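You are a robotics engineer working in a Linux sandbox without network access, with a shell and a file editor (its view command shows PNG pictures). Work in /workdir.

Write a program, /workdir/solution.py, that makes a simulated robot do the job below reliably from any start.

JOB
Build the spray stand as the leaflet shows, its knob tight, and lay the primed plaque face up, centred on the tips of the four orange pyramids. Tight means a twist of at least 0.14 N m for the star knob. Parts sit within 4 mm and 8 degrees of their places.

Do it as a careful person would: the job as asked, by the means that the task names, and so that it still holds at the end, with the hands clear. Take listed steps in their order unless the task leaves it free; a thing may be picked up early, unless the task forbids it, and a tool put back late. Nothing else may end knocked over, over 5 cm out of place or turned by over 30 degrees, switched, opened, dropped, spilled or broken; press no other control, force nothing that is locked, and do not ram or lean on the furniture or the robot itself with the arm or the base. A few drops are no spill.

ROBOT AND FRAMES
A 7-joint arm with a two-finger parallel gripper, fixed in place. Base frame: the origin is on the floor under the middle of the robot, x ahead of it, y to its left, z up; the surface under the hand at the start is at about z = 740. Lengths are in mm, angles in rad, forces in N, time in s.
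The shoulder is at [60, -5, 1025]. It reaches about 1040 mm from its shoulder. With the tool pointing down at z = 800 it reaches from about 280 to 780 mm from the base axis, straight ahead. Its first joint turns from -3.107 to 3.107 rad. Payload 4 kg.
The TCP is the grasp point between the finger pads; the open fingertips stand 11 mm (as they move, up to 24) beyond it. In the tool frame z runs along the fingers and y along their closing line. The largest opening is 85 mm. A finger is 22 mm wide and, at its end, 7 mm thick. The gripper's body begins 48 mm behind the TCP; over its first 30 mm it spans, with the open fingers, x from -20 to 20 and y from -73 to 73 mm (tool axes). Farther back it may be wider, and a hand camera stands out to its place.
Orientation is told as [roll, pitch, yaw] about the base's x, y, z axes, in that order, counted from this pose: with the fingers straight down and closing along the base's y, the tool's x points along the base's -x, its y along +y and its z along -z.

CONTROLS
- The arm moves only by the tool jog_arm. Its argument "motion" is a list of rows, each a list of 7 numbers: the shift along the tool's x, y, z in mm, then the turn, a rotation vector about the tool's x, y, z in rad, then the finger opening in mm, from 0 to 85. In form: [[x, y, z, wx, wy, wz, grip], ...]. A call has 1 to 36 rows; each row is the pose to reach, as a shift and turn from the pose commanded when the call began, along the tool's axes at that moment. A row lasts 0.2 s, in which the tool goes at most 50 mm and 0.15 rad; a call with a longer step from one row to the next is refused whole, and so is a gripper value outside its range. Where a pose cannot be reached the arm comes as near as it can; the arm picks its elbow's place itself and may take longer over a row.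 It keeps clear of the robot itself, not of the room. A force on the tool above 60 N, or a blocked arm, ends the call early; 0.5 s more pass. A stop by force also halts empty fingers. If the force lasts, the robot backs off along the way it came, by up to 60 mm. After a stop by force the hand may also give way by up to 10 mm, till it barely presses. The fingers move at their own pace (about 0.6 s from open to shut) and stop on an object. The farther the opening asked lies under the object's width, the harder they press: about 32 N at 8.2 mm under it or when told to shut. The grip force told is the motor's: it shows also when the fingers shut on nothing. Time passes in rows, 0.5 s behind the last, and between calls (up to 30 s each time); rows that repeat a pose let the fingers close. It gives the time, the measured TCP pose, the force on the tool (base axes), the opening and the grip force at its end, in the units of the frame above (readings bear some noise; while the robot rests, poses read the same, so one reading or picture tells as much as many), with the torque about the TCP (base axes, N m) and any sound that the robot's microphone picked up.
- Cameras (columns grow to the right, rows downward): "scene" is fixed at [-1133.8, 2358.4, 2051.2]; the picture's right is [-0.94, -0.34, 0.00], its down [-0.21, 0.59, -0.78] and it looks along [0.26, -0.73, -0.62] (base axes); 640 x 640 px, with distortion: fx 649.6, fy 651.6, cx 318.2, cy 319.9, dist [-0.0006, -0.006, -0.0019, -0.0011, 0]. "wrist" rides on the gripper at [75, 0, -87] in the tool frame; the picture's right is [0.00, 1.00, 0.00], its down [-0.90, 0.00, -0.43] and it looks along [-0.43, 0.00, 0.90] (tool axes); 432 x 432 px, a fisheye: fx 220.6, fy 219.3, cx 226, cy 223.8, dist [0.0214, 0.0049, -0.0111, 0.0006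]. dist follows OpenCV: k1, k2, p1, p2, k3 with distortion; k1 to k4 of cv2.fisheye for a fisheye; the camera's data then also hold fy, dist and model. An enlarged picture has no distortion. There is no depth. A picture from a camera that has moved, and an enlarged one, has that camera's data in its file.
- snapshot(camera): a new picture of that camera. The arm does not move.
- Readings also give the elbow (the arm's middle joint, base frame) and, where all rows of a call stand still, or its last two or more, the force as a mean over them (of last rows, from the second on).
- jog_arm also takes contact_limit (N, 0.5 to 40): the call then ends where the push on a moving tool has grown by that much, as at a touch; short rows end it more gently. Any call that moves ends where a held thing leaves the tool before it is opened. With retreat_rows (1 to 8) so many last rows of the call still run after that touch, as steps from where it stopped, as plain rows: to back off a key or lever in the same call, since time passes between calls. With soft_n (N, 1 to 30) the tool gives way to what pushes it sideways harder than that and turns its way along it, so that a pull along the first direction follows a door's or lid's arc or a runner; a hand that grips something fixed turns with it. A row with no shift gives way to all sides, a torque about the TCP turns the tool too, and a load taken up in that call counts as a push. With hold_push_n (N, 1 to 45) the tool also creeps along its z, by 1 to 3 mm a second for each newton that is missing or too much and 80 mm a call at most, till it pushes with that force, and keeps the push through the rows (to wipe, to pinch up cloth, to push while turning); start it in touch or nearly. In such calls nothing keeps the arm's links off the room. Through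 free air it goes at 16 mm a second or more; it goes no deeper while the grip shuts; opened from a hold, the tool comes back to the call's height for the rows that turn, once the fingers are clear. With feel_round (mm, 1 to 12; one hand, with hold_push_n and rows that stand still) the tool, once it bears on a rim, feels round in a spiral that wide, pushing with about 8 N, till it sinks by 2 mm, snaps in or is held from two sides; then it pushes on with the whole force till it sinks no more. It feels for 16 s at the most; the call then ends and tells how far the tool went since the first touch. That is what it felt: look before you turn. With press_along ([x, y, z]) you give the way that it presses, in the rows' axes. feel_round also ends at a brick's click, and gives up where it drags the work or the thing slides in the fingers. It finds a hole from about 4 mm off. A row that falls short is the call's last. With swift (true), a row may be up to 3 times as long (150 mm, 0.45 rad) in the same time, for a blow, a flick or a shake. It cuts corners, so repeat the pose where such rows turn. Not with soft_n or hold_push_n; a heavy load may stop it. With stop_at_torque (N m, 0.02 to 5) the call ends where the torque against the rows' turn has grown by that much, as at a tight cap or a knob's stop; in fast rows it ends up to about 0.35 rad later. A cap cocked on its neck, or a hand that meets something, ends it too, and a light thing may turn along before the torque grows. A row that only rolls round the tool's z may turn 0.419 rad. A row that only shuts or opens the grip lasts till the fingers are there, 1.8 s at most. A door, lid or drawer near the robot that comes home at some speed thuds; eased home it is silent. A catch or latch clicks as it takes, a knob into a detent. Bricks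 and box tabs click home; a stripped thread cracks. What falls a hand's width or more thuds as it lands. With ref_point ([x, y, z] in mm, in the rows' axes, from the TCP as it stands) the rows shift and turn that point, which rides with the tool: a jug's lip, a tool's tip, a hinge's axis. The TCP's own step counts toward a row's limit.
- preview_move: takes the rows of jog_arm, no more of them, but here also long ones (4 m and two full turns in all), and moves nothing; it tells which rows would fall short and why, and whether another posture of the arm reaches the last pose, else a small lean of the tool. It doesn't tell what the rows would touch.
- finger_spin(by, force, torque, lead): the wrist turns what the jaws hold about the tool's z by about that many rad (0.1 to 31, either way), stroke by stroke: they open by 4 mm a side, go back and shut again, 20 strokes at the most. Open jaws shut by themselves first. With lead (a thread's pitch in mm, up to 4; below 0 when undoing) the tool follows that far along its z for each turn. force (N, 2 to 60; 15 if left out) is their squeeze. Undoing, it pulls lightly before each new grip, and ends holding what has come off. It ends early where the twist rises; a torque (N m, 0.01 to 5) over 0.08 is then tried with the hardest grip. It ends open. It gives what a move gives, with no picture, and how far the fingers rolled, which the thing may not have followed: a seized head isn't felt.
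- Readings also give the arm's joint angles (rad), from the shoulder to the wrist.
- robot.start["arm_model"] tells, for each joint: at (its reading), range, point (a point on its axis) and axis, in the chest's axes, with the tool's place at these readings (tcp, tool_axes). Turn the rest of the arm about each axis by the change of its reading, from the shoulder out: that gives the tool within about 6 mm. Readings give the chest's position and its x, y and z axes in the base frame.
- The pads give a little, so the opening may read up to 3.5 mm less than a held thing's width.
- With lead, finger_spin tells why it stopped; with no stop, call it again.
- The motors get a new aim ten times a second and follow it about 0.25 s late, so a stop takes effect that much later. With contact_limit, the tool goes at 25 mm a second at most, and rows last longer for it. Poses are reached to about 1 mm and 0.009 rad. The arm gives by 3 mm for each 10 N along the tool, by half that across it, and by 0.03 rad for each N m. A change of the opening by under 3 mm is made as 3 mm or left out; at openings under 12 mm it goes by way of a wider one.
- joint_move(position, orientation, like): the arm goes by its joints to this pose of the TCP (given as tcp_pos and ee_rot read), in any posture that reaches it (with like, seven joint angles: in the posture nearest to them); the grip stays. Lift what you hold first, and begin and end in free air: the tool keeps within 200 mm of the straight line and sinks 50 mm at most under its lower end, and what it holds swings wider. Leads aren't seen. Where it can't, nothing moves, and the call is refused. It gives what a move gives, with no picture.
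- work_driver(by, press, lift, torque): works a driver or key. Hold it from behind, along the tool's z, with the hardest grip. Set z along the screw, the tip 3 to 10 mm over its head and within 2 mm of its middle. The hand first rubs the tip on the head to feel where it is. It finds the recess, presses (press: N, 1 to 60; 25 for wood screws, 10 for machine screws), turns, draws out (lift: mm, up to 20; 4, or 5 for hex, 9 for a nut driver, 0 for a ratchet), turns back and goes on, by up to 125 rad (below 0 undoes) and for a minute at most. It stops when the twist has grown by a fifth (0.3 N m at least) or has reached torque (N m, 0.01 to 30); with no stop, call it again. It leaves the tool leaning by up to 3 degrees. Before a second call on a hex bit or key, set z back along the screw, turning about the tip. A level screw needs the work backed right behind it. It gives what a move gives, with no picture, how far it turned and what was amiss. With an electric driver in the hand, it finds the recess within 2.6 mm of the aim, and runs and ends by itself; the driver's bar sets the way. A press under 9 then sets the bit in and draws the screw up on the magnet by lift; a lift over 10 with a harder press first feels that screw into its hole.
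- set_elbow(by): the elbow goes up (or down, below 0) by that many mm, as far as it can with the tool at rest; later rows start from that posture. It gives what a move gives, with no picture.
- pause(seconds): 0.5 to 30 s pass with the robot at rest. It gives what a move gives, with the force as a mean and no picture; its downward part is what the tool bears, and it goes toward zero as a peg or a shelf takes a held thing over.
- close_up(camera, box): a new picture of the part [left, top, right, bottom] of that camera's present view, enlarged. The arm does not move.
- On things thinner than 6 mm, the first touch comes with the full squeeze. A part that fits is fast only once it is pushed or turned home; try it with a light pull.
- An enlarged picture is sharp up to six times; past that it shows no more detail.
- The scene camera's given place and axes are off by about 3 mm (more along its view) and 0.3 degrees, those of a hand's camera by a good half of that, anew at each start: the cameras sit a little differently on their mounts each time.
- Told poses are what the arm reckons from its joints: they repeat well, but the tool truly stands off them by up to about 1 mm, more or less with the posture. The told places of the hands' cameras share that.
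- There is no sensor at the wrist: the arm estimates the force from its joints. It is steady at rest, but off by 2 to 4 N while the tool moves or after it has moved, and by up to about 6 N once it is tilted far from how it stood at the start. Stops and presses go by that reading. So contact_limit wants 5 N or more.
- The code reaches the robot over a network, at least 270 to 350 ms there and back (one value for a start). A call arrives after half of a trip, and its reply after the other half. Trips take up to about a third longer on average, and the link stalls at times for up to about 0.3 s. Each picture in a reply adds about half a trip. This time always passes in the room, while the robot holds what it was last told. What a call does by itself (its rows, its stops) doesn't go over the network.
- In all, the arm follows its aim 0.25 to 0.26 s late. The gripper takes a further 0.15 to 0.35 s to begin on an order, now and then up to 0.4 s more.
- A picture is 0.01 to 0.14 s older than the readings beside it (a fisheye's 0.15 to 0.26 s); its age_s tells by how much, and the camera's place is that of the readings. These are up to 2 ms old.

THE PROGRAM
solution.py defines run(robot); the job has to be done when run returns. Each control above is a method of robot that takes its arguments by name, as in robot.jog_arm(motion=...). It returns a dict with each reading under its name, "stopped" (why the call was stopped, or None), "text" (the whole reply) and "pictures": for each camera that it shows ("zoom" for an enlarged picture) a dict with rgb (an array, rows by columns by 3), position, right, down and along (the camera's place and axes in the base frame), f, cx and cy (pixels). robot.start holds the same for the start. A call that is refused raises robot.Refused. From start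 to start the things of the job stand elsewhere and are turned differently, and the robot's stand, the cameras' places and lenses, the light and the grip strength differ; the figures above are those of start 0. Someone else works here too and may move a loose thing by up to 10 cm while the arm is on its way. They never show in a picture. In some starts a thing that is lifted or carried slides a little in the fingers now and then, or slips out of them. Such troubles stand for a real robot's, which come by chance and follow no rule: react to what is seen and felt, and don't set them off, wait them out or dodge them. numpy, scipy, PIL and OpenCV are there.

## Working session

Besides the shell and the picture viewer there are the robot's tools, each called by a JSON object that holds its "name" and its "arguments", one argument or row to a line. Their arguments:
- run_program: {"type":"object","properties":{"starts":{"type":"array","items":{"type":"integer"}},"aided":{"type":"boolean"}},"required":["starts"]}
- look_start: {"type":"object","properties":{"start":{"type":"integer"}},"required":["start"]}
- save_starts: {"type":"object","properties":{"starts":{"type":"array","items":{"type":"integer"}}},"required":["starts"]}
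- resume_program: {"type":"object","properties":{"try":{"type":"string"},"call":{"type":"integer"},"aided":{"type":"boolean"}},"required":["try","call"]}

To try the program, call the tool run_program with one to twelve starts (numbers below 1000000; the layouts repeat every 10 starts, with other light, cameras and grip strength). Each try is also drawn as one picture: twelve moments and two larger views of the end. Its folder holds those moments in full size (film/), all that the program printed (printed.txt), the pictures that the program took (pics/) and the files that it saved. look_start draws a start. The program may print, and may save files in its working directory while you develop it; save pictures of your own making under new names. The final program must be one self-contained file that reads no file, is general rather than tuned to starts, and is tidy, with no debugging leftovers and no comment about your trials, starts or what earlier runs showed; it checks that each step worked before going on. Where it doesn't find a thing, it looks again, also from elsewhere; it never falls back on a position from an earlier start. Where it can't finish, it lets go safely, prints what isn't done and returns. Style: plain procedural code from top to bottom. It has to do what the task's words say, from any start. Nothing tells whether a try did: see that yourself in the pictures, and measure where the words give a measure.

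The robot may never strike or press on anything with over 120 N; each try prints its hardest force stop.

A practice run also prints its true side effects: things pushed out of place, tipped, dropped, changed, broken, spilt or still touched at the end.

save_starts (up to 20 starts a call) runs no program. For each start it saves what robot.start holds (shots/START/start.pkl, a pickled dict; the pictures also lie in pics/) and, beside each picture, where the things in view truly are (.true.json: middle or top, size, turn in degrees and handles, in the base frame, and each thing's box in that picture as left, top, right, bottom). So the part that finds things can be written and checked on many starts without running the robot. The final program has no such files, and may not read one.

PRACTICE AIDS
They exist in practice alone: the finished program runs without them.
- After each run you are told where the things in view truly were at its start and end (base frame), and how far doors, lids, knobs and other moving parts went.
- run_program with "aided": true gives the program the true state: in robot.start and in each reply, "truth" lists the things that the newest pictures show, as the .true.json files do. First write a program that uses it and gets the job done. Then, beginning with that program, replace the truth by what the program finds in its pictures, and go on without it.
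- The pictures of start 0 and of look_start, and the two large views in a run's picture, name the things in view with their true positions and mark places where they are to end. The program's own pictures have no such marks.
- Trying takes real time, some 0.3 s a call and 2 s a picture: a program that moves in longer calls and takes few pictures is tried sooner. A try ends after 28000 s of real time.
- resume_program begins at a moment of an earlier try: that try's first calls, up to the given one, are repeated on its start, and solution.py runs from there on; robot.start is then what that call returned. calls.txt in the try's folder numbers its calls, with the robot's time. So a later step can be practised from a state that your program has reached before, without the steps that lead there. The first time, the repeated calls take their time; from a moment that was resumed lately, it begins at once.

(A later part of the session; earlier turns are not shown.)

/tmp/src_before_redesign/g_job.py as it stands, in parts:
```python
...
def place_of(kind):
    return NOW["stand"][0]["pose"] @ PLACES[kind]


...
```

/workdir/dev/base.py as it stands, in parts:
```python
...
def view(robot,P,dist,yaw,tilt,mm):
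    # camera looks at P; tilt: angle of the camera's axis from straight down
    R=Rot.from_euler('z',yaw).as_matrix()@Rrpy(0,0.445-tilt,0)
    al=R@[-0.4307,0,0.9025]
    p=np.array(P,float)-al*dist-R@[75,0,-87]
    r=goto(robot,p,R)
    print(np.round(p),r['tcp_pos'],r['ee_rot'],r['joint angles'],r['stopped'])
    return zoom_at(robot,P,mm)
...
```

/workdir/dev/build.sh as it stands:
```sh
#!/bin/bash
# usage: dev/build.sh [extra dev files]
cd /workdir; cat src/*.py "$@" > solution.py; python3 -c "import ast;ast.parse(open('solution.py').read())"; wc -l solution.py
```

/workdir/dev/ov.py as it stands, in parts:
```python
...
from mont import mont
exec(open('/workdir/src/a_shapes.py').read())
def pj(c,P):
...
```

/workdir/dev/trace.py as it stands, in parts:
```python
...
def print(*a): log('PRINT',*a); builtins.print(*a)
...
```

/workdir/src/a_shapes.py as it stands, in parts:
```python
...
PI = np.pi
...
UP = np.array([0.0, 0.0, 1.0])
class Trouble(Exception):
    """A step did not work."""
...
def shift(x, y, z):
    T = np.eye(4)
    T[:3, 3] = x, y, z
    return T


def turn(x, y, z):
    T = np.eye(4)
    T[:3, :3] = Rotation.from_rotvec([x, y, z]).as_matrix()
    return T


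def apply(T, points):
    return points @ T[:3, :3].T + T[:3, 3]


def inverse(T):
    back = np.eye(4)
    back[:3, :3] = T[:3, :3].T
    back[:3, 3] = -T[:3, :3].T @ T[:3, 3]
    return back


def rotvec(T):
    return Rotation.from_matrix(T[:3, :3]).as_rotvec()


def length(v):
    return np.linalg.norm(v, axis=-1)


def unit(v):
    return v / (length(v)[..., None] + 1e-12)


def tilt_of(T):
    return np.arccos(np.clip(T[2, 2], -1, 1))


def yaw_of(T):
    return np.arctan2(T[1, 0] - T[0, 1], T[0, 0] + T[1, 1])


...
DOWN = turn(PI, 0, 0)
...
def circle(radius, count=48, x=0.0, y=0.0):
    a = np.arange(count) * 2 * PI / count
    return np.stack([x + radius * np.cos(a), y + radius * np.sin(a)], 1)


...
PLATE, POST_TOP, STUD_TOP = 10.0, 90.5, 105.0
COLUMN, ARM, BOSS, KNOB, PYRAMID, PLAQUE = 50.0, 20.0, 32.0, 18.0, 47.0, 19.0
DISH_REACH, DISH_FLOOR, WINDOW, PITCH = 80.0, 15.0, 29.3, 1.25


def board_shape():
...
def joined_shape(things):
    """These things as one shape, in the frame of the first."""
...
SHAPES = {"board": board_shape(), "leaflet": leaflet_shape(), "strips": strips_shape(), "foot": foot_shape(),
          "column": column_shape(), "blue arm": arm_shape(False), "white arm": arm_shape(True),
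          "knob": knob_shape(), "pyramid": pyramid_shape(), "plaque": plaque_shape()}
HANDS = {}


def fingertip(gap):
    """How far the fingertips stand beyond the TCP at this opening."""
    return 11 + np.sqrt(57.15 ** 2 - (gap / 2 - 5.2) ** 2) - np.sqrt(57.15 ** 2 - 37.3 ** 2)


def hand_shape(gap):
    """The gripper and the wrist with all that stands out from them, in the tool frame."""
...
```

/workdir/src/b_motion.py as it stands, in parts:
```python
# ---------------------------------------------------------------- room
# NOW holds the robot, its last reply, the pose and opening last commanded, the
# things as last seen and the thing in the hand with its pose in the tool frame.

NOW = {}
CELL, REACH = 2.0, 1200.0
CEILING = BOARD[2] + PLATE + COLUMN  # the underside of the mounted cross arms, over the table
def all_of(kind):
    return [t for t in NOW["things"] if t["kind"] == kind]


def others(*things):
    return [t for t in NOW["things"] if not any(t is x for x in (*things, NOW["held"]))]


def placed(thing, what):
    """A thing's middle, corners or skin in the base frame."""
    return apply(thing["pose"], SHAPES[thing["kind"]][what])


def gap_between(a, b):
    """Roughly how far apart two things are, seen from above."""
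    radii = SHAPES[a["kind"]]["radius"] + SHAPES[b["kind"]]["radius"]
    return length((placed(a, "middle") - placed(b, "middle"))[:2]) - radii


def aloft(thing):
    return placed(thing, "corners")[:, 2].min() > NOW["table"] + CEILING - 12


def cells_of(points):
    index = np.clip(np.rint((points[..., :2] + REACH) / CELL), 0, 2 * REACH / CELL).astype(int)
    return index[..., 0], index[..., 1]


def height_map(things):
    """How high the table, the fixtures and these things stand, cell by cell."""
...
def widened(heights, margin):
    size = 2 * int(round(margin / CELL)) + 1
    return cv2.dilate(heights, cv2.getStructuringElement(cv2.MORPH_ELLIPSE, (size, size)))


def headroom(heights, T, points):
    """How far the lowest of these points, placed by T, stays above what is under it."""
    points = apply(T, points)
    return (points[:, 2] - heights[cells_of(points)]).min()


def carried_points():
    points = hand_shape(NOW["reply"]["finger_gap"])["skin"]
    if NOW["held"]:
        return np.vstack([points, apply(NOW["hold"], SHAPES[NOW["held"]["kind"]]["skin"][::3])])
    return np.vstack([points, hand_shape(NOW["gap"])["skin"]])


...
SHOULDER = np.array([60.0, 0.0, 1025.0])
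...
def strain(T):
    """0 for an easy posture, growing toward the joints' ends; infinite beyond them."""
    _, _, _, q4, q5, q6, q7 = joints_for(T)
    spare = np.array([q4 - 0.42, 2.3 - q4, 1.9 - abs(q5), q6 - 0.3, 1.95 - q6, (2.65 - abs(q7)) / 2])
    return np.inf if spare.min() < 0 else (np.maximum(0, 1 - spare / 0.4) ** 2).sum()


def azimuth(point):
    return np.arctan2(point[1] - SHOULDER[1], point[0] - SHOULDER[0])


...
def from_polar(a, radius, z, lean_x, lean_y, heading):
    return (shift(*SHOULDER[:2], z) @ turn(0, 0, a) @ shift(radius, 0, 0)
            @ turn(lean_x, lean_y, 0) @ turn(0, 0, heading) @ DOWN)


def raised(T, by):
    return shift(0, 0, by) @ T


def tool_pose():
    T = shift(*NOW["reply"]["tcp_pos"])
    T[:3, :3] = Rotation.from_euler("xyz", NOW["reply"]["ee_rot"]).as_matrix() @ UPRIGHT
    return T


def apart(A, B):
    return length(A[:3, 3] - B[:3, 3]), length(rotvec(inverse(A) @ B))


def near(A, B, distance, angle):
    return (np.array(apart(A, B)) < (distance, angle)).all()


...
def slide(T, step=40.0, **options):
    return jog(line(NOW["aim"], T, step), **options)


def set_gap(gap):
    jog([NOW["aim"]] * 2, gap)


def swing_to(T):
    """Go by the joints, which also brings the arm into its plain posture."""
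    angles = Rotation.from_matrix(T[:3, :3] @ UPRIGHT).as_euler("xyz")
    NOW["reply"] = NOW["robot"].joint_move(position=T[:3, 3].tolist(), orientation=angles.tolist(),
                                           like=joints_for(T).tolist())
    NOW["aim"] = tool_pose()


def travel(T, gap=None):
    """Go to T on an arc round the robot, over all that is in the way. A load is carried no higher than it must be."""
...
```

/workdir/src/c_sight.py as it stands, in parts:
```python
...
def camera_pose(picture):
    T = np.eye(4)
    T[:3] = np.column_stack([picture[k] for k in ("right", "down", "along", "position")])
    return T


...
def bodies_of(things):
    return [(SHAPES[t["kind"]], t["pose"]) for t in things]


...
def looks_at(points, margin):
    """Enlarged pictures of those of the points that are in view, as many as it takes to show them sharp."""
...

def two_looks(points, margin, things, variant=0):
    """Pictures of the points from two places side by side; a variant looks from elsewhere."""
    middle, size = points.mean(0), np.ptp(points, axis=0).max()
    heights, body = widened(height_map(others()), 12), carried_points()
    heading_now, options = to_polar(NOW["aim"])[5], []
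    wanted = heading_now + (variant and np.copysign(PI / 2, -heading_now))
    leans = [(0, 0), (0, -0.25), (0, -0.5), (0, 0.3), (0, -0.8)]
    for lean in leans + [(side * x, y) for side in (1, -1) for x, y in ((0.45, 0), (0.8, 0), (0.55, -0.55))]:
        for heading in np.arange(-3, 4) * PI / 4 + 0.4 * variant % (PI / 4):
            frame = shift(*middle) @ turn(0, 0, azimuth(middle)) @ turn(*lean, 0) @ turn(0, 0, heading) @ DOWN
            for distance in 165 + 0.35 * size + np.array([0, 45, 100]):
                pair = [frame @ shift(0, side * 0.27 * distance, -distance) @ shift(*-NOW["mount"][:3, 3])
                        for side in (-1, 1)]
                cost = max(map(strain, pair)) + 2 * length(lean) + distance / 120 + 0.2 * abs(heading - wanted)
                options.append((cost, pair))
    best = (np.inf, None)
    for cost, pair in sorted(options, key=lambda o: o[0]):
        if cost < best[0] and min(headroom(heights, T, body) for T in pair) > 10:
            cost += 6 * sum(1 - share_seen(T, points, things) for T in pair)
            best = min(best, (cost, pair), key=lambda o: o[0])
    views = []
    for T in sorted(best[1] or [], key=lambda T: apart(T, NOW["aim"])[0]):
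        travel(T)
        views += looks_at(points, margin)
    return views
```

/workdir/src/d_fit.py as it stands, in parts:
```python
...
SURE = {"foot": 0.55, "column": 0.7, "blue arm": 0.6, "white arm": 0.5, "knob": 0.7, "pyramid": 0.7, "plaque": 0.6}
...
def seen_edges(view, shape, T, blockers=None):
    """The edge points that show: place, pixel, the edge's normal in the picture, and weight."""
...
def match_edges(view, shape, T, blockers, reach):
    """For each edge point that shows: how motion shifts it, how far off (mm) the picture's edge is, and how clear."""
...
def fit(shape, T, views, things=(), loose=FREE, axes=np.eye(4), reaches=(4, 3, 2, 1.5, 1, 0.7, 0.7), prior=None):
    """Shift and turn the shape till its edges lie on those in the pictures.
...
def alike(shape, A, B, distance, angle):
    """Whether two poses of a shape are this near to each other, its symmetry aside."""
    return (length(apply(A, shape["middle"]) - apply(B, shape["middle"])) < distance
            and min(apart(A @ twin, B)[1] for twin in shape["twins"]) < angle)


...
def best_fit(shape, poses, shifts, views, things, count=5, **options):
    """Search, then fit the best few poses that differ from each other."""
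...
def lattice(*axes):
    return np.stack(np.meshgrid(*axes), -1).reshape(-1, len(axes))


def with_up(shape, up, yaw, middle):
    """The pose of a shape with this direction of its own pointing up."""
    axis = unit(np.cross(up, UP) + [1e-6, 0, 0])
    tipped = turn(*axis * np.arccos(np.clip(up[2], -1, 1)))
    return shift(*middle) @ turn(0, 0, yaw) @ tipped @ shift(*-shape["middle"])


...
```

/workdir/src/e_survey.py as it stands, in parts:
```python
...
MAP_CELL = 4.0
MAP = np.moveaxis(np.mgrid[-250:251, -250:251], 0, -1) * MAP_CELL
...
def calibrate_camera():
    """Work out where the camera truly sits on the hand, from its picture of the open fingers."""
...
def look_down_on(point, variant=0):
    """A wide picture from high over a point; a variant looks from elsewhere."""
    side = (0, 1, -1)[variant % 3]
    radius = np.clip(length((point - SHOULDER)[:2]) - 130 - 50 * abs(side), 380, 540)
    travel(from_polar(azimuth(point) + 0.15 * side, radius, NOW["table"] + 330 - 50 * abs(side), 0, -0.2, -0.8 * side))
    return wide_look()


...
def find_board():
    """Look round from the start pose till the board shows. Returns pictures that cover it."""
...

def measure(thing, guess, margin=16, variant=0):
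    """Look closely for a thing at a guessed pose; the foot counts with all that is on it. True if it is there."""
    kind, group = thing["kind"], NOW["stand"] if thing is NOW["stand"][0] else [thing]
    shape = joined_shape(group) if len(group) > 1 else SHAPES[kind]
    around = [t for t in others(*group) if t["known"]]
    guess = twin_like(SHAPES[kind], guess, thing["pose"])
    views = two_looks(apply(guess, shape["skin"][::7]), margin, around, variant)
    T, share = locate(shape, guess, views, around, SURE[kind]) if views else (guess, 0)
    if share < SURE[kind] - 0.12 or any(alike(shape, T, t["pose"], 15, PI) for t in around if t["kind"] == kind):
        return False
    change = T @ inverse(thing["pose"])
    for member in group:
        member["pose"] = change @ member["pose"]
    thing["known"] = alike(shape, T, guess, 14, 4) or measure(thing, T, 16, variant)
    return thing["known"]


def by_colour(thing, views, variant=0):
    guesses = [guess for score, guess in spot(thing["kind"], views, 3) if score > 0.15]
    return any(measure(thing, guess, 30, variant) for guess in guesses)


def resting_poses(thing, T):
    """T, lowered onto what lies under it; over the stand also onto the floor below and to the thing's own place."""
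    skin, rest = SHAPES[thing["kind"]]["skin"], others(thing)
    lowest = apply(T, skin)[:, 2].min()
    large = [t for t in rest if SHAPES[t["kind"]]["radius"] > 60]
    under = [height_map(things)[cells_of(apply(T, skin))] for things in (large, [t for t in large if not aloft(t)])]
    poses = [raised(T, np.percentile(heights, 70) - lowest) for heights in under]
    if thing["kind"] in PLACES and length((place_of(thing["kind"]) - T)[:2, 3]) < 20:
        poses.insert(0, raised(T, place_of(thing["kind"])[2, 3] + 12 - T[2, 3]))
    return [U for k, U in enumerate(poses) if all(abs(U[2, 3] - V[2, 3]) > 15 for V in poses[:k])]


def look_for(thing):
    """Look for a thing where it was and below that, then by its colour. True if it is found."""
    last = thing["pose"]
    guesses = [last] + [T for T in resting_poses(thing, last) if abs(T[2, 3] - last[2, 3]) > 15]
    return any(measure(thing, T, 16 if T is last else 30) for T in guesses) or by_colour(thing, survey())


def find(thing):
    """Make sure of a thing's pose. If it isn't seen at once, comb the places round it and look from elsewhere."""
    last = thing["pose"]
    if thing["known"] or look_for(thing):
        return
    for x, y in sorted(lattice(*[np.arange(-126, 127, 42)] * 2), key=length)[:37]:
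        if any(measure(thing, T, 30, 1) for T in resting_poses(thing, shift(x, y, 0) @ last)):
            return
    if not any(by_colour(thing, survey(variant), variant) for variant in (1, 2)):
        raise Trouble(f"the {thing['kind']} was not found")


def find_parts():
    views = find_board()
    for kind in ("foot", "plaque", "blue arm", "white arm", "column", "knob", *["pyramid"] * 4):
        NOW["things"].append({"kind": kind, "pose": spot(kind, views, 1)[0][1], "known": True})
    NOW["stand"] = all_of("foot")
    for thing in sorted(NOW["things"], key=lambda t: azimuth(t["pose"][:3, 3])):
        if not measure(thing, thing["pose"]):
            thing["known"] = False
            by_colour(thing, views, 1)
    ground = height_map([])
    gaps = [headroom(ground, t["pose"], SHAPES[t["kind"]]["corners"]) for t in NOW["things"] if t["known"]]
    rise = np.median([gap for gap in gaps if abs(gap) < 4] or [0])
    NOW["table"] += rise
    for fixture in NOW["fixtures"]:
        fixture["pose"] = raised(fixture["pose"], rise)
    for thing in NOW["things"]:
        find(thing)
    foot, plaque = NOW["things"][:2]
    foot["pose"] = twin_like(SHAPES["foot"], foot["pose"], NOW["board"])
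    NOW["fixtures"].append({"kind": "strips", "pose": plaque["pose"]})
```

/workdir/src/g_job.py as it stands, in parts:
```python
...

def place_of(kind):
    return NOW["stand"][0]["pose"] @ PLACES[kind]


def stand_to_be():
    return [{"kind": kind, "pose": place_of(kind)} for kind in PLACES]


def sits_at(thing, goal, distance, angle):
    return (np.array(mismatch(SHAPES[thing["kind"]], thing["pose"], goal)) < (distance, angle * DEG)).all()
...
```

```bash
cd /workdir && python3 - <<'EOF'
def sub(path, old, new, count=1):
    s=open(path).read(); assert s.count(old)>=1, (path, old[:60]); open(path,'w').write(s.replace(old,new,count))
A='src/a_shapes.py'
sub(A,'''HANDS = {}
''','''# Where the leaflet puts the parts of the stand, in the foot's frame and in their order.
PLACES = {"column": shift(0, 0, PLATE + COLUMN / 2) @ turn(0, 0, PI / 4),
          "blue arm": shift(0, 0, PLATE + COLUMN) @ turn(0, 0, PI / 4),
          "white arm": shift(0, 0, PLATE + COLUMN) @ turn(0, 0, 3 * PI / 4),
          "knob": shift(0, 0, PLATE + COLUMN + BOSS)}
HANDS = {}
''')
B='src/b_motion.py'
sub(B,'''def placed(thing, what):''','''def place_of(kind):
    return NOW["stand"][0]["pose"] @ PLACES[kind]


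def stand_to_be():
    return [{"kind": kind, "pose": place_of(kind)} for kind in PLACES]


def placed(thing, what):''')
sub(B,'''# NOW holds the robot, its last reply, the pose and opening last commanded, the
# things as last seen and the thing in the hand with its pose in the tool frame.''',
'''# NOW holds the robot, its last reply, the pose and opening last commanded, the
# things as last seen, those of them that make up the stand so far, and the thing
# in the hand with its pose in the tool frame.''')
E='src/e_survey.py'
sub(E,"def measure(thing, guess, margin=16, variant=0):","def measure(thing, guess, variant=0):")
sub(E,'shape["skin"][::7]), margin, around, variant)','shape["skin"][::7]), around, variant)')
sub(E,"measure(thing, T, 16, variant)","measure(thing, T, variant)")
sub(E,"measure(thing, guess, 30, variant)","measure(thing, guess, variant)")
sub(E,"measure(thing, T, 30, 1)","measure(thing, T, 1)")
sub(E,"measure(thing, T, 16 if T is last else 30)","measure(thing, T)")
sub(E,'''    skin, rest = SHAPES[thing["kind"]]["skin"], others(thing)
    lowest = apply(T, skin)[:, 2].min()
    large = [t for t in rest if SHAPES[t["kind"]]["radius"] > 60]
    under = [height_map(things)[cells_of(apply(T, skin))] for things in (large, [t for t in large if not aloft(t)])]
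    poses = [raised(T, np.percentile(heights, 70) - lowest) for heights in under]
''','''    skin = apply(T, SHAPES[thing["kind"]]["skin"])
    large = [t for t in others(thing) if SHAPES[t["kind"]]["radius"] > 60]
    top, floor = (height_map(things)[cells_of(skin)] for things in (large, [t for t in large if not aloft(t)]))
    levels = np.percentile(top, 60), np.percentile(floor, 60), np.percentile(top, 85)
    poses = [raised(T, level - skin[:, 2].min()) for level in levels]
''')
C='src/c_sight.py'
sub(C,"def two_looks(points, margin, things, variant=0):","def two_looks(points, things, variant):")
sub(C,"views += looks_at(points, margin)\n    return views","views += looks_at(points, 24)\n    return views")
sub(C,"2 * length(lean)","2 * np.hypot(*lean)")
EOF
cat > src/f_grasp.py <<'EOF'


# ---------------------------------------------------------------- planning grips

STANDOFF, HARDEST = 45.0, 9.0
# What may point up when a part is let go on its way to standing upright, best first.
STAGES = {"column": [UP, (1, 0, 0)], "knob": [UP, (0, 0.5, 0.866), (0, 1, 0)],
          "pyramid": [UP, (0.375, 0, 0.927), SHAPES["pyramid"]["rests"][1]]}


def grip(cost, tip, yaw, width, lean=0, roll=0):
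    """Two ways, the camera on either side, to hold a part with the fingertips round its point `tip`."""
    frame = shift(*tip) @ turn(0, 0, yaw * DEG) @ DOWN @ turn(roll * DEG, 0, 0) @ turn(0, lean * DEG, 0)
    return [{"cost": cost, "width": width, "lean": lean,
             "hold": inverse(frame @ turn(0, 0, flip) @ shift(0, 0, -fingertip(width)))} for flip in (0, PI)]


def corner_drop(lean):
    return 11 * abs(np.sin(lean * DEG))


GRIPS = {
    "column": [g for lean in (0, 15, 30, 40, 45, 50) for depth in (17, 23)
               for g in grip(lean / 25 + (depth == 17) * lean / 60, (0, 0, COLUMN / 2 - depth), 0, 34, lean)]
    + grip(2, (-8, 0, 0), 0, 34, 90),
    "blue arm": [g for lean in (0, 15) for g in grip(lean / 10, (0, 0, 2.5 + corner_drop(lean)), 0, 34, lean)],
    "white arm": [g for lean in (0, 12) for g in grip(lean / 6, (0, 0, 22 + corner_drop(lean)), 0, 34, lean)],
    "knob": [g for lean in (0, 15, 30) for yaw, width in ((0, 33), (15, 34.5), (30, 36), (45, 34.5))
             for g in grip(lean / 15 + 0.3 * (yaw > 0), (0, 0, 5 + corner_drop(lean) / 2), yaw, width, lean)]
    + [g for lean, z in ((45, 10.3), (60, 11.5), (90, 10.5), (130, 7))
       for g in grip(3, (4.5, 2.6, z), 30, 35.5, lean)],
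    # A standing pyramid is held by a ridge and the arch across from it, a fallen one by its top leg.
    "pyramid": [g for cost, tip, width, lean, roll in (
        (0, (2.2, 0, 16.4), 30, 0, -30), (1, (2.9, 0, 13.7), 31, 0, -20),
        (2, (2.5, 0, 15.3), 30.5, 15, -26), (2, (2.5, 0, 15.3), 30.5, -15, -26))
        for g in grip(cost, tip, 90, width, lean, roll)]
    + [g for cost, tip, lean in ((2, (17.14, -1.13, -1.27), -65), (2, (13, -0.5, 0.5), -90),
                                 (2.5, (16.79, -0.3, 6.66), -110)) for g in grip(cost, tip, -6.3, 14, lean, -5.8)],
    "plaque": [g for lean in (0, -15, 15, -30, 30) for x, y, yaw in ((0, 72.8, 0), (-56.3, 27, 90), (56.3, 27, 90))
               for g in grip(abs(lean) / 25 + yaw / 180, (x, y, 2.5 + corner_drop(lean)), yaw, 33, lean)]}


def room_among(things):
    """For margins from wide to narrow: a cost, the tops of the things, and the floor under those that are aloft."""
    top, floor = height_map(things), height_map([t for t in things if not aloft(t)])
    return [(cost, widened(top, margin), widened(floor, margin))
            for cost, margin in ((0, 12), (0.4, 8), (1.2, 4), (3, 2))]


def crowding(room, T, width, opening):
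    """0 if the hand has ample room at T and on its way there, more if it has little; infinite if none."""
    wide = hand_shape(opening)["skin"]
    points = apply(T, np.vstack([hand_shape(width)["skin"], wide, wide - [0, 0, STANDOFF / 2]]))
    cells, z = cells_of(points), points[:, 2] - 1.2
    for cost, top, floor in room:
        clear = z > np.where(z < NOW["table"] + CEILING - 5, floor[cells], top[cells])
        if clear.all() and headroom(top, T @ shift(0, 0, -STANDOFF), wide) > 1.2:
            return cost
    return np.inf


def easiest(poses, way, room):
    """Of several poses of a part, the one that is easiest for this grip: (cost, pose, opening)."""
    options, best = [], (np.inf, None, None)
    for pose in poses:
        T = pose @ inverse(way["hold"])
        if T[2, 2] < -0.5:
            misses = sum(apart(T, F)[0] < 10 and abs(T[:3, 1] @ F[:3, 1]) > 0.98 for F in NOW["misses"])
            cost = strain(T) + strain(raised(T @ shift(0, 0, -STANDOFF), 30)) + 1 + T[2, 2] + 1.5 * misses
            options.append((cost, pose, T))
    for cost, pose, T in sorted(options, key=lambda o: o[0]):
        for extra, opening in ((0, way["width"] + 15), (1, way["width"] + 8)):
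            if cost + extra < best[0]:
                total = cost + extra + crowding(room, T, way["width"], opening)
                best = min(best, (total, pose, opening), key=lambda o: o[0])
    return best


def plan(thing, goals, obstacles, upright_grip=False):
    """The best way to take a thing and to set it down at one of the goals; its cost is infinite if there is none."""
    shape, room, best = SHAPES[thing["kind"]], room_among(obstacles), {"cost": np.inf}
    sunk = -headroom(height_map([]), thing["pose"], shape["corners"])
    starts = [raised(thing["pose"], sunk * (0 < sunk < 3)) @ twin for twin in shape["twins"]]
    goals = [goal @ twin for goal in goals for twin in shape["twins"]]
    for way in sorted(GRIPS[thing["kind"]], key=lambda g: g["cost"]):
        if way["cost"] < best["cost"] and not (upright_grip and way["lean"]):
            taking, start, opening = easiest(starts, way, room)
            if way["cost"] + taking < best["cost"]:
                leaving, goal, release = easiest(goals, way, room)
                if way["cost"] + taking + leaving < best["cost"]:
                    best = dict(way, cost=way["cost"] + taking + leaving, start=start, opening=opening,
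                                goal=goal, release=release)
    return best


def free_places(thing, up=UP):
    """Poses with this side up on the board or the table, well clear of the other things and of the stand to be.

    A thing on its side is laid across the line of sight, where the hand can lean either way to stand it up.
    """
    shape, ground = SHAPES[thing["kind"]], height_map([])
    taken = (height_map(others(thing) + stand_to_be()) > ground) | (widened(ground, 10) > -widened(-ground, 10))
    space = CELL * cv2.distanceTransform(np.uint8(~taken & (ground < NOW["table"] + 20)), cv2.DIST_L2, 3)
    bare, options = cv2.erode(np.uint8(NOW["bare"]), np.ones((21, 21))), []
    rest = with_up(shape, np.array(up), 0, np.zeros(3))
    rest = raised(rest, -apply(rest, shape["corners"])[:, 2].min())
    for x, y in lattice(np.arange(-480, 481, 20), np.arange(-280, 101, 20)):
        place = apply(NOW["board"], np.array([x, y, 0]))
        place[2] = ground[cells_of(place)]
        cell = tuple(np.clip(np.rint((place[:2] - MAP[0, 0]) / MAP_CELL).astype(int), 0, len(MAP) - 1))
        if space[cells_of(place)] < 15 or not (place[2] > NOW["table"] + 5 or bare[cell]):
            continue
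        if up[2] > 0.5:
            yaws = yaw_of(NOW["board"]) + np.arange(0, 360, 45) * DEG
        else:
            yaws = azimuth(place) - np.arctan2(rest[1, 2], rest[0, 2]) + np.array([1, -1]) * PI / 2
        for yaw in yaws:
            T = shift(*place) @ turn(0, 0, yaw) @ rest
            clear = space[cells_of(apply(T, shape["corners"]))].min()
            cost = length(place - thing["pose"][:3, 3]) / 200 + abs(length((place - SHOULDER)[:2]) - 540) / 100
            if clear > 6:
                options.append((cost + 60 / min(clear, 45), T))
    return [T for _, T in sorted(options, key=lambda o: o[0])[:24]]


def way_to_park(thing, obstacles):
    """A plan to move a thing to a free place, upright or as nearly so as can be; None if there is none."""
    for up in STAGES.get(thing["kind"], [UP]):
        if up[2] == 1 or tilt_of(thing["pose"]) > np.arccos(up[2]) - 0.3:
            way = plan(thing, free_places(thing, up), obstacles)
            if way["cost"] < np.inf:
                return way
    return None


# ---------------------------------------------------------------- taking and setting down

def approach(T, back, stages, limit=8):
    """Near T in stages from the side `back`, making up for the arm's lag. Returns how far off a touch stopped it."""
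    for left in stages:
        for _ in range(3):
            before, lag = tool_pose(), NOW["aim"][:3, 3] - tool_pose()[:3, 3]
            stopped = slide(shift(*lag + left * back) @ T, 10, contact_limit=limit)
            if not stopped or apart(before, tool_pose())[0] < 1.5:
                break
        if stopped:
            break
    return (tool_pose()[:3, 3] - T[:3, 3]) @ back


def seen_near(shape, T, place, radius, things):
    """Fit a shape that stands at about T to pictures of its edges round a place, taken from here."""
    edges = apply(T, shape["edges"][:, :3])
    views = looks_at(edges[length((edges - place)[:, :2]) < radius], 10)
    if not views:
        return T, 0.0
    return fit(shape, T, views, things, np.array([3, 3, 0.02, 2e-4, 2e-4, 0.1]), reaches=(3, 2, 1.5, 1, 0.7))[:2]


def aimed_anew(goal, radius):
    """A goal on the stand, put right by a look at the stand from where the hand is now."""
    foot = NOW["stand"][0]
    T, share = seen_near(joined_shape(NOW["stand"]), foot["pose"], goal[:3, 3], radius, others(*NOW["stand"]))
    moved = apply(T @ inverse(foot["pose"]), goal[:3, 3]) - goal[:3, 3]
    if share < 0.3 or length(moved) > 3:
        foot["known"] = False
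        raise Trouble("the stand is not where it was")
    return shift(*moved) @ goal


def check_hold():
    """Measure how the held thing sits in the fingers."""
    kind, tool = NOW["held"]["kind"], tool_pose()
    shape, guess = SHAPES[kind], tool @ NOW["hold"]
    edges = apply(NOW["hold"], shape["edges"][:, :3])
    views = looks_at(apply(tool, edges[length(edges[:, :2] - [20, 0]) < 62]), 10)
    views = [dict(view, hand=view["hand"][:1]) for view in views]
    loose = np.array([2, 0.6, 2, 0.03, 0.1, 0.3 if kind == "knob" else 0.03])
    best = fit(shape, guess, views, (), loose, tool)
    if best[1] < SURE[kind]:
        pivot, steps = tool @ shift(0, 0, 15), np.arange(-15, 15.1, 1.5)
        poses = [pivot @ turn(0, a * DEG, 0) @ inverse(pivot) @ guess for a in range(-45, 46, 3)]
        shifts = lattice(steps, [0], steps) @ tool[:3, :3].T
        best = max(best, best_fit(shape, poses, shifts, views, (), 8, loose=loose * [2, 1, 2, 1, 1, 1], axes=tool),
                   key=evidence)
    if best[1] < SURE[kind] - 0.25:
        raise Trouble(f"the {kind} doesn't sit in the fingers as it should")
    NOW["hold"] = inverse(tool) @ best[0]


def grasp(thing, way):
    """Go to a thing, check that it is still there, and shut the fingers on it."""
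    kind, T = thing["kind"], way["start"] @ inverse(way["hold"])
    standoff = T @ shift(0, 0, -STANDOFF)
    travel(raised(standoff, 25), way["opening"])
    thing["known"] = False
    if slide(standoff, contact_limit=8):
        NOW["misses"].append(T)
        raise Trouble(f"something is in the way over the {kind}")
    pose, share = seen_near(SHAPES[kind], way["start"], T[:3, 3], 75, others(thing))
    if share < SURE[kind] - 0.2 or apart(pose @ inverse(way["hold"]), T)[0] > 4:
        NOW["misses"].append(T)
        raise Trouble(f"the {kind} is not where it was")
    T = pose @ inverse(way["hold"])
    if approach(T, -T[:3, 2], (30, 12, 0)) < 2.5:
        set_gap(0)
    if abs(NOW["reply"]["finger_gap"] - way["width"]) > 3.5:
        NOW["misses"].append(T)
        set_gap(way["opening"])
        slide(standoff, 15)
        raise Trouble(f"the fingers missed the {kind}")
    NOW.update(held=thing, hold=way["hold"], width=way["width"], release=way["release"])


def take(thing, way):
    """Grasp a thing and lift it, first drawing it out if it lies under the cross arms."""
    grasp(thing, way)
    skin = placed(thing, "skin")
    low = skin[skin[:, 2] < NOW["table"] + CEILING - 5]
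    roofed = widened(height_map([t for t in others() if aloft(t)]), 6) > NOW["table"] + CEILING
    out = unit((thing["pose"] - NOW["stand"][0]["pose"])[:3, 3] * [1, 1, 0])
    needed = next((s for s in range(0, 120, 6) if not roofed[cells_of(low + s * out)].any()), 0)
    if needed:
        slide(raised(NOW["aim"], 3))
        slide(shift(*needed * out) @ NOW["aim"], 10, contact_limit=10)
    slide(raised(NOW["aim"], 20), 10)


def let_go():
    """Open the fingers and draw them back."""
    NOW["held"] = None
    set_gap(NOW["release"])
    slide(NOW["aim"] @ shift(0, 0, -STANDOFF), 15)


def hover(goal, height):
    """Carry the held thing to this height over its goal, and measure how it is held."""
    for _ in range(3):
        before = NOW["hold"]
        travel(raised(goal @ inverse(before), height))
        check_hold()
        if near(inverse(before), inverse(NOW["hold"]), 4, 0.08):
            return


def set_down(goal, in_dish=False):
    """Lower the held thing onto its goal, let go, and see where it has come to rest."""
    thing = NOW["held"]
    for leeway in (3.5, 12):
        hover(goal, 26)
        aim = aimed_anew(goal, 50) if in_dish else goal
        if approach(aim @ inverse(NOW["hold"]), UP, (14, 5, 0), 6) < leeway:
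            let_go()
            find(thing)
            return
    raise Trouble(f"the {thing['kind']} met something on its way down")


def park(thing):
    """Move a thing to a free place; if it can't be taken, move a neighbour that is in the way."""
    way = way_to_park(thing, others(thing))
    neighbours = [t for t in others(thing, *NOW["stand"]) if not way and t["known"] and gap_between(t, thing) < 50]
    neighbours.sort(key=lambda t: (not way_to_park(thing, others(thing, t)), gap_between(t, thing)))
    for mover in [thing] if way else neighbours:
        way = way or way_to_park(mover, others(mover))
        if way:
            take(mover, way)
            set_down(way["goal"])
            return
    thing["known"] = False
    raise Trouble(f"there is no way to take the {thing['kind']}")


def fetch(thing, goals, upright_grip=False):
    """Take a thing so that it can be set down at one of the goals, which is returned."""
    for attempt in range(5):
        way = plan(thing, goals, others(thing), upright_grip)
        if way["cost"] < HARDEST + 3 * attempt:
            take(thing, way)
            return way["goal"]
        park(thing)
    raise Trouble(f"there is no way to bring the {thing['kind']} to its place")
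EOF
python3 - <<'EOF'
import numpy as np
DEG=np.pi/180
for lam,pw,pb in ((65,-8.4,15),(90,0.5,13),(110,12,13.5)):
    w, b = np.array([-np.cos(lam * DEG), np.sin(lam * DEG)]), np.array([np.sin(lam * DEG), np.cos(lam * DEG)])
    x, z = pw * w + pb * b
    print(lam, np.round((x, -(0.11 * (x - 18.5) - 0.1 * (z - 11.5)), z),2))
EOF
```

```text
65 [17.14 -1.13 -1.27]
90 [13.  -0.5  0.5]
110 [16.79 -0.3   6.66]
```

```bash
cd /workdir && python3 - <<'EOF'
def sub(path, old, new, count=1):
    s=open(path).read(); assert s.count(old)>=1, (path, old[:60]); open(path,'w').write(s.replace(old,new,count))
sub('src/f_grasp.py','''    return [T for _, T in sorted(options, key=lambda o: o[0])[:24]]
''','''    chosen = []
    for _, T in sorted(options, key=lambda o: o[0]):
        if len(chosen) < 16 and not any(alike(shape, T, other, 40, 0.2) for other in chosen):
            chosen.append(T)
    return chosen
''')
EOF
cat > src/g_job.py <<'EOF'


# ---------------------------------------------------------------- the job

def mounted(kind):
    return any(t["kind"] == kind for t in NOW["stand"])


def sits_at(thing, goal, distance, degrees):
    return thing["known"] and alike(SHAPES[thing["kind"]], thing["pose"], goal, distance, degrees * DEG)


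def dishes(arms):
    yaw = yaw_of(NOW["stand"][0]["pose"])
    return [shift(*apply(arm["pose"], np.array([side * DISH_REACH, 0, DISH_FLOOR]))) @ turn(0, 0, yaw)
            for arm in arms for side in (1, -1)]


def clear_room():
    """Move what lies where the hand could no longer get at it once the cross arms are on."""
    pyramids = [{"kind": "pyramid", "pose": dish} for dish in dishes(stand_to_be()[1:3])]
    roofed = widened(height_map(stand_to_be()), 8) > NOW["table"] + CEILING
    for thing in all_of("knob") + all_of("pyramid"):
        if thing["known"]:
            later = others(thing, *all_of("blue arm"), *all_of("white arm")) + stand_to_be() + pyramids
            if roofed[cells_of(placed(thing, "skin"))].any() or (
                    gap_between(thing, NOW["stand"][0]) < 100
                    and plan(thing, free_places(thing), later)["cost"] > HARDEST / 2):
                park(thing)


def slip_over_post(kind):
    thing = all_of(kind)[0]
    find(thing)
    if not sits_at(thing, place_of(kind), 2.5, 6):
        goal = fetch(thing, [place_of(kind)])
        bottom = goal[2, 3] + SHAPES[kind]["corners"][:, 2].min() + (kind == "white arm") * ARM / 2
        to_post = NOW["stand"][0]["pose"][2, 3] + POST_TOP - bottom
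        for _ in range(3):
            hover(goal, to_post + STUD_TOP - POST_TOP + 16)
            T = aimed_anew(goal, 130) @ inverse(NOW["hold"])
            if approach(T, UP, (to_post + 18, to_post + 5, -0.5), 10) < 2:
                break
        else:
            raise Trouble(f"the {kind} doesn't go over the post")
        let_go()
        find(thing)
        if not sits_at(thing, place_of(kind), 2.5, 6):
            raise Trouble(f"the {kind} is not seated")
    NOW["stand"].append(thing)


def start_on_stud(knob):
    """Bring the knob down over the stud's plain tip, to where the thread begins."""
    goal = fetch(knob, [place_of("knob") @ turn(0, 0, a * DEG) for a in (0, 20, 40)], upright_grip=True)
    to_stud = STUD_TOP - PLATE - COLUMN - BOSS
    for _ in range(3):
        hover(goal, to_stud + 16)
        if length(NOW["hold"][:2, 3]) > 2 or length(NOW["hold"][:2, 2]) > 0.06:
            raise Trouble("the knob sits askew in the fingers")
        T = aimed_anew(goal, 45) @ inverse(NOW["hold"])
        if approach(T, UP, (to_stud + 8, to_stud + 1, to_stud, to_stud - 5.5), 6) > to_stud - 4:
            jog([NOW["aim"]] * 2, hold_push_n=8, feel_round=4)
        if tool_pose()[2, 3] - T[2, 3] < to_stud - 4:
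            return
    raise Trouble("the knob doesn't go over the stud")


def screw_on_knob():
    knob, seat = all_of("knob")[0], place_of("knob")
    find(knob)
    if length((knob["pose"] - seat)[:2, 3]) < 3 and abs(knob["pose"][2, 3] - seat[2, 3] - 3) < 7:
        pose = shift(*seat[:2, 3], knob["pose"][2, 3]) @ turn(0, 0, yaw_of(knob["pose"]))
        way = plan(dict(knob, pose=pose), [pose], others(knob), upright_grip=True)
        if way["cost"] == np.inf:
            raise Trouble("there is no room for the fingers at the knob")
        grasp(knob, way)
    else:
        start_on_stud(knob)
    NOW["held"], stopped = None, None
    for _ in range(5):
        NOW["reply"] = NOW["robot"].finger_spin(by=25, force=15, torque=TWIST, lead=PITCH)
        NOW["aim"], stopped = tool_pose(), NOW["reply"]["stopped"]
        if stopped:
            break
    knob["pose"] = tool_pose() @ NOW["hold"]
    let_go()
    find(knob)
    if "torque asked for" not in str(stopped) or apart(knob["pose"], seat)[0] > 2.5:
        raise Trouble("the knob is not tight")
    NOW["stand"].append(knob)
    for arm in NOW["stand"][2:4]:
        measure(arm, arm["pose"])


def set_pyramids():
    pyramids, plaque, places = all_of("pyramid"), all_of("plaque")[0], dishes(NOW["stand"][2:4])
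    for _ in range(10):
        empty = [dish for dish in places if not any(sits_at(t, dish, 2.6, 5) for t in pyramids)]
        if not empty:
            return
        find(plaque)
        if placed(plaque, "corners")[:, 2].max() > NOW["table"] + CEILING:
            park(plaque)
        for thing in pyramids:
            find(thing)
        empty = [dish for dish in places if not any(sits_at(t, dish, 2.6, 5) for t in pyramids)]
        loose = [t for t in pyramids if not any(sits_at(t, dish, 2.6, 5) for dish in places)]
        astray = [t for t in loose if aloft(t)]
        if len(astray) > 1:
            park(astray[0])
        elif loose:
            distances = np.array([[apart(t["pose"], dish)[0] for dish in empty] for t in loose])
            pairs = [(loose[i], empty[j]) for i, j in zip(*linear_sum_assignment(distances ** 2))]
            thing, dish = max(pairs, key=lambda p: length((p[1][:3, 3] - SHOULDER)[:2]))
            if astray:
                thing, dish = astray[0], min(empty, key=lambda T: apart(T, astray[0]["pose"])[0])
            set_down(fetch(thing, [dish]), in_dish=True)
    raise Trouble("the pyramids don't stand in their dishes")


def lay_plaque():
    plaque, foot = all_of("plaque")[0], NOW["stand"][0]["pose"]
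    tips = np.mean([apply(t["pose"], PYRAMID * UP) for t in all_of("pyramid")], 0)
    goal = shift(*(tips + foot[:3, 3])[:2] / 2, tips[2]) @ turn(0, 0, yaw_of(foot))
    find(plaque)
    if not sits_at(plaque, goal, 2.4, 3):
        set_down(fetch(plaque, [goal]))
    if not sits_at(plaque, goal, 2.4, 3):
        for pyramid in all_of("pyramid"):
            pyramid["known"] = sits_at(plaque, goal, 8, 3)
        raise Trouble("the plaque doesn't lie centred on the pyramids")


def put_down():
    """Lay what is still in the fingers on a free place, and note that what is near a dropped thing may have moved."""
    thing, NOW["width"] = NOW["held"], 0
    NOW["reply"] = NOW["robot"].pause(seconds=1)
    way, goal = {"hold": NOW["hold"], "width": NOW["reply"]["finger_gap"]}, None
    if way["width"] > 3:
        for up in (UP, thing["pose"][2, :3]):
            goals = [T @ twin for T in free_places(thing, up) for twin in SHAPES[thing["kind"]]["twins"]]
            goal = easiest(goals, way, room_among(others()))[1] if goal is None else goal
    try:
        if goal is not None:
            travel(raised(goal @ inverse(NOW["hold"]), 30))
            approach(goal @ inverse(NOW["hold"]), UP, (0,), 6)
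        elif way["width"] > 3:
            approach(resting_poses(thing, thing["pose"])[0] @ inverse(NOW["hold"]), UP, (0,), 6)
    finally:
        let_go()
        thing["pose"] = resting_poses(thing, thing["pose"])[0]
        for other in others(thing, *NOW["stand"]):
            other["known"] &= gap_between(other, thing) > 30


def recover():
    """Empty the hand, get it clear, and look again for what may have moved."""
    NOW["aim"] = tool_pose()
    if NOW["held"]:
        put_down()
    elif headroom(height_map(others()), NOW["aim"], carried_points()) < 5:
        NOW["gap"] = min(85, NOW["reply"]["finger_gap"] + 8)
        slide(NOW["aim"] @ shift(0, 0, -STANDOFF), 15, contact_limit=12)
    for thing in sorted(NOW["things"], key=lambda t: -SHAPES[t["kind"]]["radius"]):
        if not thing["known"]:
            look_for(thing)


def do_what_is_left():
    if not NOW["ready"]:
        swing_to(from_polar(azimuth(NOW["aim"][:3, 3]), 480, NOW["table"] + 320, 0, 0, 0))
        set_gap(85)
        calibrate_camera()
        find_parts()
        NOW["ready"] = True
    find(NOW["stand"][0])
    for kind in ("column", "blue arm", "white arm"):
        if not mounted(kind):
            if kind != "column":
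                clear_room()
            slip_over_post(kind)
    if not mounted("knob"):
        screw_on_knob()
    set_pyramids()
    lay_plaque()


def give_up():
    try:
        if NOW["held"]:
            put_down()
        travel(raised(NOW["aim"], 100))
    except (Trouble, NOW["robot"].Refused) as trouble:
        print(f"The hand may not be clear: {trouble}.")
    left = [f"the {kind}" for kind in PLACES if not mounted(kind)]
    if left or not all(any(sits_at(t, dish, 2.6, 5) for t in all_of("pyramid")) for dish in dishes(NOW["stand"][2:4])):
        left.append("the pyramids")
    print(f"Not done: {', '.join(left + ['the plaque'])} could not be put in place.")


def run(robot):
    NOW.update(robot=robot, reply=robot.start, lens=robot.start["pictures"]["wrist"], gap=85, table=740.0,
               held=None, things=[], stand=[], fixtures=[], misses=[], ready=False)
    NOW["aim"] = tool_pose()
    NOW["mount"] = inverse(tool_pose()) @ camera_pose(NOW["lens"])
    for setbacks in range(20):
        try:
            if setbacks and NOW["ready"]:
                recover()
            do_what_is_left()
            look_down_on(NOW["board"][:3, 3])
            print("Done: the stand is built, its knob is tight and the plaque lies on the pyramids.")
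            return
        except (Trouble, robot.Refused) as trouble:
            print(f"Setback: {trouble}.")
    give_up()
EOF
python3 - <<'EOF'
def sub(path, old, new, count=1):
    s=open(path).read(); assert s.count(old)>=1, (path, old[:60]); open(path,'w').write(s.replace(old,new,count))
sub('src/a_shapes.py',"DISH_REACH, DISH_FLOOR, WINDOW, PITCH = 80.0, 15.0, 29.3, 1.25\n","DISH_REACH, DISH_FLOOR, WINDOW, PITCH = 80.0, 15.0, 29.3, 1.25\nTWIST = 0.25  # N m on the knob; the job asks for at least 0.14\n")
sub('src/e_survey.py','''def find_parts():
    views = find_board()
''','''def find_parts():
    NOW["things"] = []
    views = find_board()
''')
EOF
cat > dev/trace.py <<'EOF'


# ---- dev tracing
import pickle, time, builtins, traceback, os
LOG=open('log.txt','w'); T00=time.process_time(); COUNT=[0]; KEEP=[]
np.set_printoptions(precision=2,suppress=True,linewidth=200)
def log(*a): builtins.print('%5.0f'%NOW['reply'].get('clock',0) if 'reply' in NOW else '',*a,file=LOG,flush=True)
def print(*a): log('PRINT',*a,'[call %d]'%NOW['robot'].n); builtins.print(*a)
def ps(T): return '[%.1f %.1f %.1f | yaw %.1f tilt %.1f]'%(*T[:3,3],yaw_of(T)/DEG,tilt_of(T)/DEG)
def kind_of(shape): return next((k for k,s in SHAPES.items() if s is shape),'stand')
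def overlay(view,shape,T,things=()):
    im=(255*(view['rgb'][...,::-1]/255.)**0.7).astype(np.uint8).copy(); bl=view['hand']+bodies_of(things)
    _,px,_,_=seen_edges(view,shape,T,bl); _,off,clear,_=match_edges(view,shape,T,bl,1.0)
    hits=np.minimum(1,2*clear)*np.exp(-(off/(0.55+shape['radius']/300))**2)
    for (u,v),h in zip(px,hits): cv2.circle(im,(int(round(u*8)),int(round(v*8))),8,(0,255,0) if h>.5 else (0,0,255),-1,cv2.LINE_AA,3)
    return im
def dump(tag,shape,T,views,things,share,guess,extra=''):
    COUNT[0]+=1; name='v%03d_%s_%s'%(COUNT[0],tag,kind_of(shape).replace(' ','_'))
    if views: cv2.imwrite(name+'.jpg',np.hstack([overlay(v,shape,T,things) for v in views]))
    log(name,'share %.2f'%share,ps(T),'d',(apply(T,shape['middle'])-apply(guess,shape['middle'])).round(1),'rot',(rotvec(T@inverse(guess))/DEG).round(1),'n',len(views),extra)
    pickle.dump(dict(tag=tag,kind=kind_of(shape),T=T,guess=guess,things=[dict(t) for t in things],stand=[dict(t) for t in NOW.get('stand',[])],gap=NOW['reply']['finger_gap'],held=NOW['held'] and (NOW['held']['kind'],NOW['hold']),
        views=[{k:x for k,x in v.items() if k not in('hand','slopes','maps','colours')} for v in views]),open(name+'.pkl','wb'))
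def save_state(tag):
    pickle.dump({k:v for k,v in NOW.items() if k not in ('robot','reply')},open('state_%s_%d.pkl'%(tag,NOW['robot'].n),'wb'))
_locate=locate
def locate(shape,guess,views,things,sure):
    t=time.process_time(); T,q=_locate(shape,guess,views,things,sure); dump('locate',shape,T,views,things,q,guess,'%.0fs'%(time.process_time()-t)); return T,q
_fit=fit; FITS=[]
def fit(shape,T,views,*a,**k):
    r=_fit(shape,T,views,*a,**k); FITS.append((r,views)); del FITS[:-30]; return r
_seen_near=seen_near
def seen_near(shape,T,place,radius,things):
    FITS.clear(); U,q=_seen_near(shape,T,place,radius,things); dump('near',shape,U,FITS[-1][1] if FITS else [],things,q,T); return U,q
_check_hold=check_hold
def check_hold():
    FITS.clear(); H=NOW['hold']; sh=SHAPES[NOW['held']['kind']]
    try: _check_hold()
    finally:
        r,views=max(FITS,key=lambda f:f[0][2]); N=inverse(tool_pose())@r[0]
        dump('hold',sh,r[0],views,[],r[1],tool_pose()@H,'gap %.1f'%NOW['reply']['finger_gap'])
_plan=plan
def plan(thing,*a,**k):
    t=time.process_time(); w=_plan(thing,*a,**k)
    log('plan',thing['kind'],ps(thing['pose']),'cost %.2f'%w['cost'],*([] if w['cost']==np.inf else ['lean',w['lean'],'w',w['width'],w['opening'],w['release'],'goal',ps(w['goal'])]),'%.1fs'%(time.process_time()-t)); return w
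_jog=jog
def jog(poses,gap=None,**o):
    r=_jog(poses,gap,**o)
    if r or o or gap is not None: log('  jog',len(poses),gap,o,'err',(tool_pose()-poses[-1])[:3,3].round(1),'F',NOW['reply']['wrist_force'],'gap',NOW['reply']['finger_gap'],r and r[:70])
    return r
_spot=spot
def spot(kind,views,count,*a):
    r=_spot(kind,views,count,*a); log('spot',kind,[('%.2f'%s,ps(T)) for s,T in r]); return r
_find_parts=find_parts
def find_parts():
    _find_parts(); log('board',ps(NOW['board']),'table',NOW['table'],'mount',NOW['mount'][:3,3])
class Spy:
    def __init__(s,r): s.r=r; s.start=r.start; s.Refused=r.Refused; s.n=0
    def __getattr__(s,k):
        def f(**a):
            s.n+=1; r=getattr(s.r,k)(**a)
            if k=='finger_spin': log('call',s.n,'spin',a,r['tcp_pos'],r['finger_gap'],r['stopped'],[l for l in r['text'].split('\n') if 'roll' in l or 'sound' in l])
            elif 'sound' in r.get('text',''): log('call',s.n,[l for l in r['text'].split('\n') if 'sound' in l])
            if 'feel_round' in a: log('FEEL',r['text'][:400].replace('\n',' | '))
            if 'left the tool' in str(r.get('stopped')): log('SLIP at',r['tcp_pos'],'gap',r['finger_gap'],r['stopped'])
            return r
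        return f
def _step(name):
    inner=globals()[name]
    def f(*a,**k):
        log('==== STEP',name,[x['kind'] if isinstance(x,dict) else x for x in a],'after call',NOW['robot'].n)
        if name not in ('park','put_down'): save_state(name)
        return inner(*a,**k)
    globals()[name]=f
for _n in ('slip_over_post','screw_on_knob','set_pyramids','lay_plaque','park','put_down'): _step(_n)
_run=run
def run(robot):
    try: _run(Spy(robot))
    except Exception: print(traceback.format_exc()[-900:])
    log('cpu %.0f'%(time.process_time()-T00),'calls',NOW['robot'].n)
    for t in NOW['things']: log('END',t['kind'],ps(t['pose']))
EOF
dev/build.sh dev/trace.py; cat dev/lib.py | head -50; awk 'length>120{print FILENAME": "FNR}' src/*.py
```

```text
1672 solution.py
import sys,glob,pickle,time,os
sys.path.insert(0,'/workdir/dev')
from mont import mont
for f in sorted(glob.glob('/workdir/src/*.py')): exec(compile(open(f).read(),f,'exec'))
np.set_printoptions(precision=2,suppress=True,linewidth=170)
NAMES={'square column':'column','blue cross arm':'blue arm','white cross arm':'white arm','orange pyramid':'pyramid','primed plaque':'plaque','star knob':'knob','stand foot':'foot','spray kit board':'board'}
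def dataset():
    for f in sorted(glob.glob('/workdir/runs/01[24]_start*/data.pkl')):
        d=pickle.load(open(f,'rb')); d['name']=f.split('/')[-2]
        allv=d['fingers']+d['survey']+[v for c in d['close'] for v in c['views']]
        tr={}
        for v in allv:
            v['hand']=[(hand_shape(v['gap']),v['tool'])]
            for t in v['truth'] or []:
                if t['name'] in NAMES and not any(k[0]==t['name'] and length(np.array(k[1])-t['centre'])<5 for k in tr): tr[(t['name'],tuple(t['centre']))]=t
        d['truth']=[dict(t,kind=NAMES[t['name']]) for t in tr.values()]
        yield d
def overlay(view,shape,T,things=(),k=1,gamma=0.7):
    im=cv2.resize(view['rgb'][...,::-1],None,fx=k,fy=k,interpolation=cv2.INTER_CUBIC); im=(255*(im/255.)**gamma).astype(np.uint8)
    bl=view['hand']+bodies_of(things)
    _,px,_,_=seen_edges(view,shape,T,bl); _,off,clear,_=match_edges(view,shape,T,bl,1.0)
    hits=np.minimum(1,2*clear)*np.exp(-(off/(0.55+shape['radius']/300))**2)
    for (u,v),h in zip((px+.5)*k-.5,hits): cv2.circle(im,(int(round(u*8)),int(round(v*8))),8,(0,255,0) if h>.5 else (0,0,255),-1,cv2.LINE_AA,3)
    return im
def label(im,s): cv2.putText(im,s,(3,16),0,0.55,(0,0,0),3); cv2.putText(im,s,(3,16),0,0.55,(0,255,255),1); return im
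def calibrated():
    if os.path.exists('/tmp/cal.pkl'):
        D=pickle.load(open('/tmp/cal.pkl','rb'))
    else:
        D=list(dataset()); a=np.arange(-9,9.1,1.5)
        for d in D:
            v=dict(d['fingers'][0],hand=[]); v['pose']=v['pose'].copy(); v['pose'][:3,3]=apply(v['tool'],np.array([75,0,-88.]))
            T,q,_=best_fit(open_hand_outline(),[v['tool']@shift(*s) for s in lattice(a[1:-1],a[2:-2],a)],np.zeros((1,3)),[v],[],3,loose=np.array([9,9,9,1e-4,1e-4,1e-4]),reaches=(1.5,1,1,.7,.5))
            d['mount']=np.array([75,0,-88.])-(inverse(v['tool'])@T)[:3,3]; print(d['name'],d['mount'],q)
            for v in d['survey']+[v for c in d['close'] for v in c['views']]: v['pose'][:3,3]=apply(v['tool'],d['mount']); v.pop('hand')
            d.pop('start'); d.pop('fingers')
        pickle.dump(D,open('/tmp/cal.pkl','wb'))
    for d in D:
        for v in d['survey']+[v for c in d['close'] for v in c['views']]: v['hand']=[(hand_shape(v['gap']),v['tool'])]
    return D
def true_pose(t,kind):
    z=t['foot_top_z'][0]; T=shift(*t['centre'][:2],z+25*(kind=='column'))@turn(0,0,t['yaw']*DEG)
    return T@shift(-5.1,-3.0,0) if kind=='pyramid' else T
```

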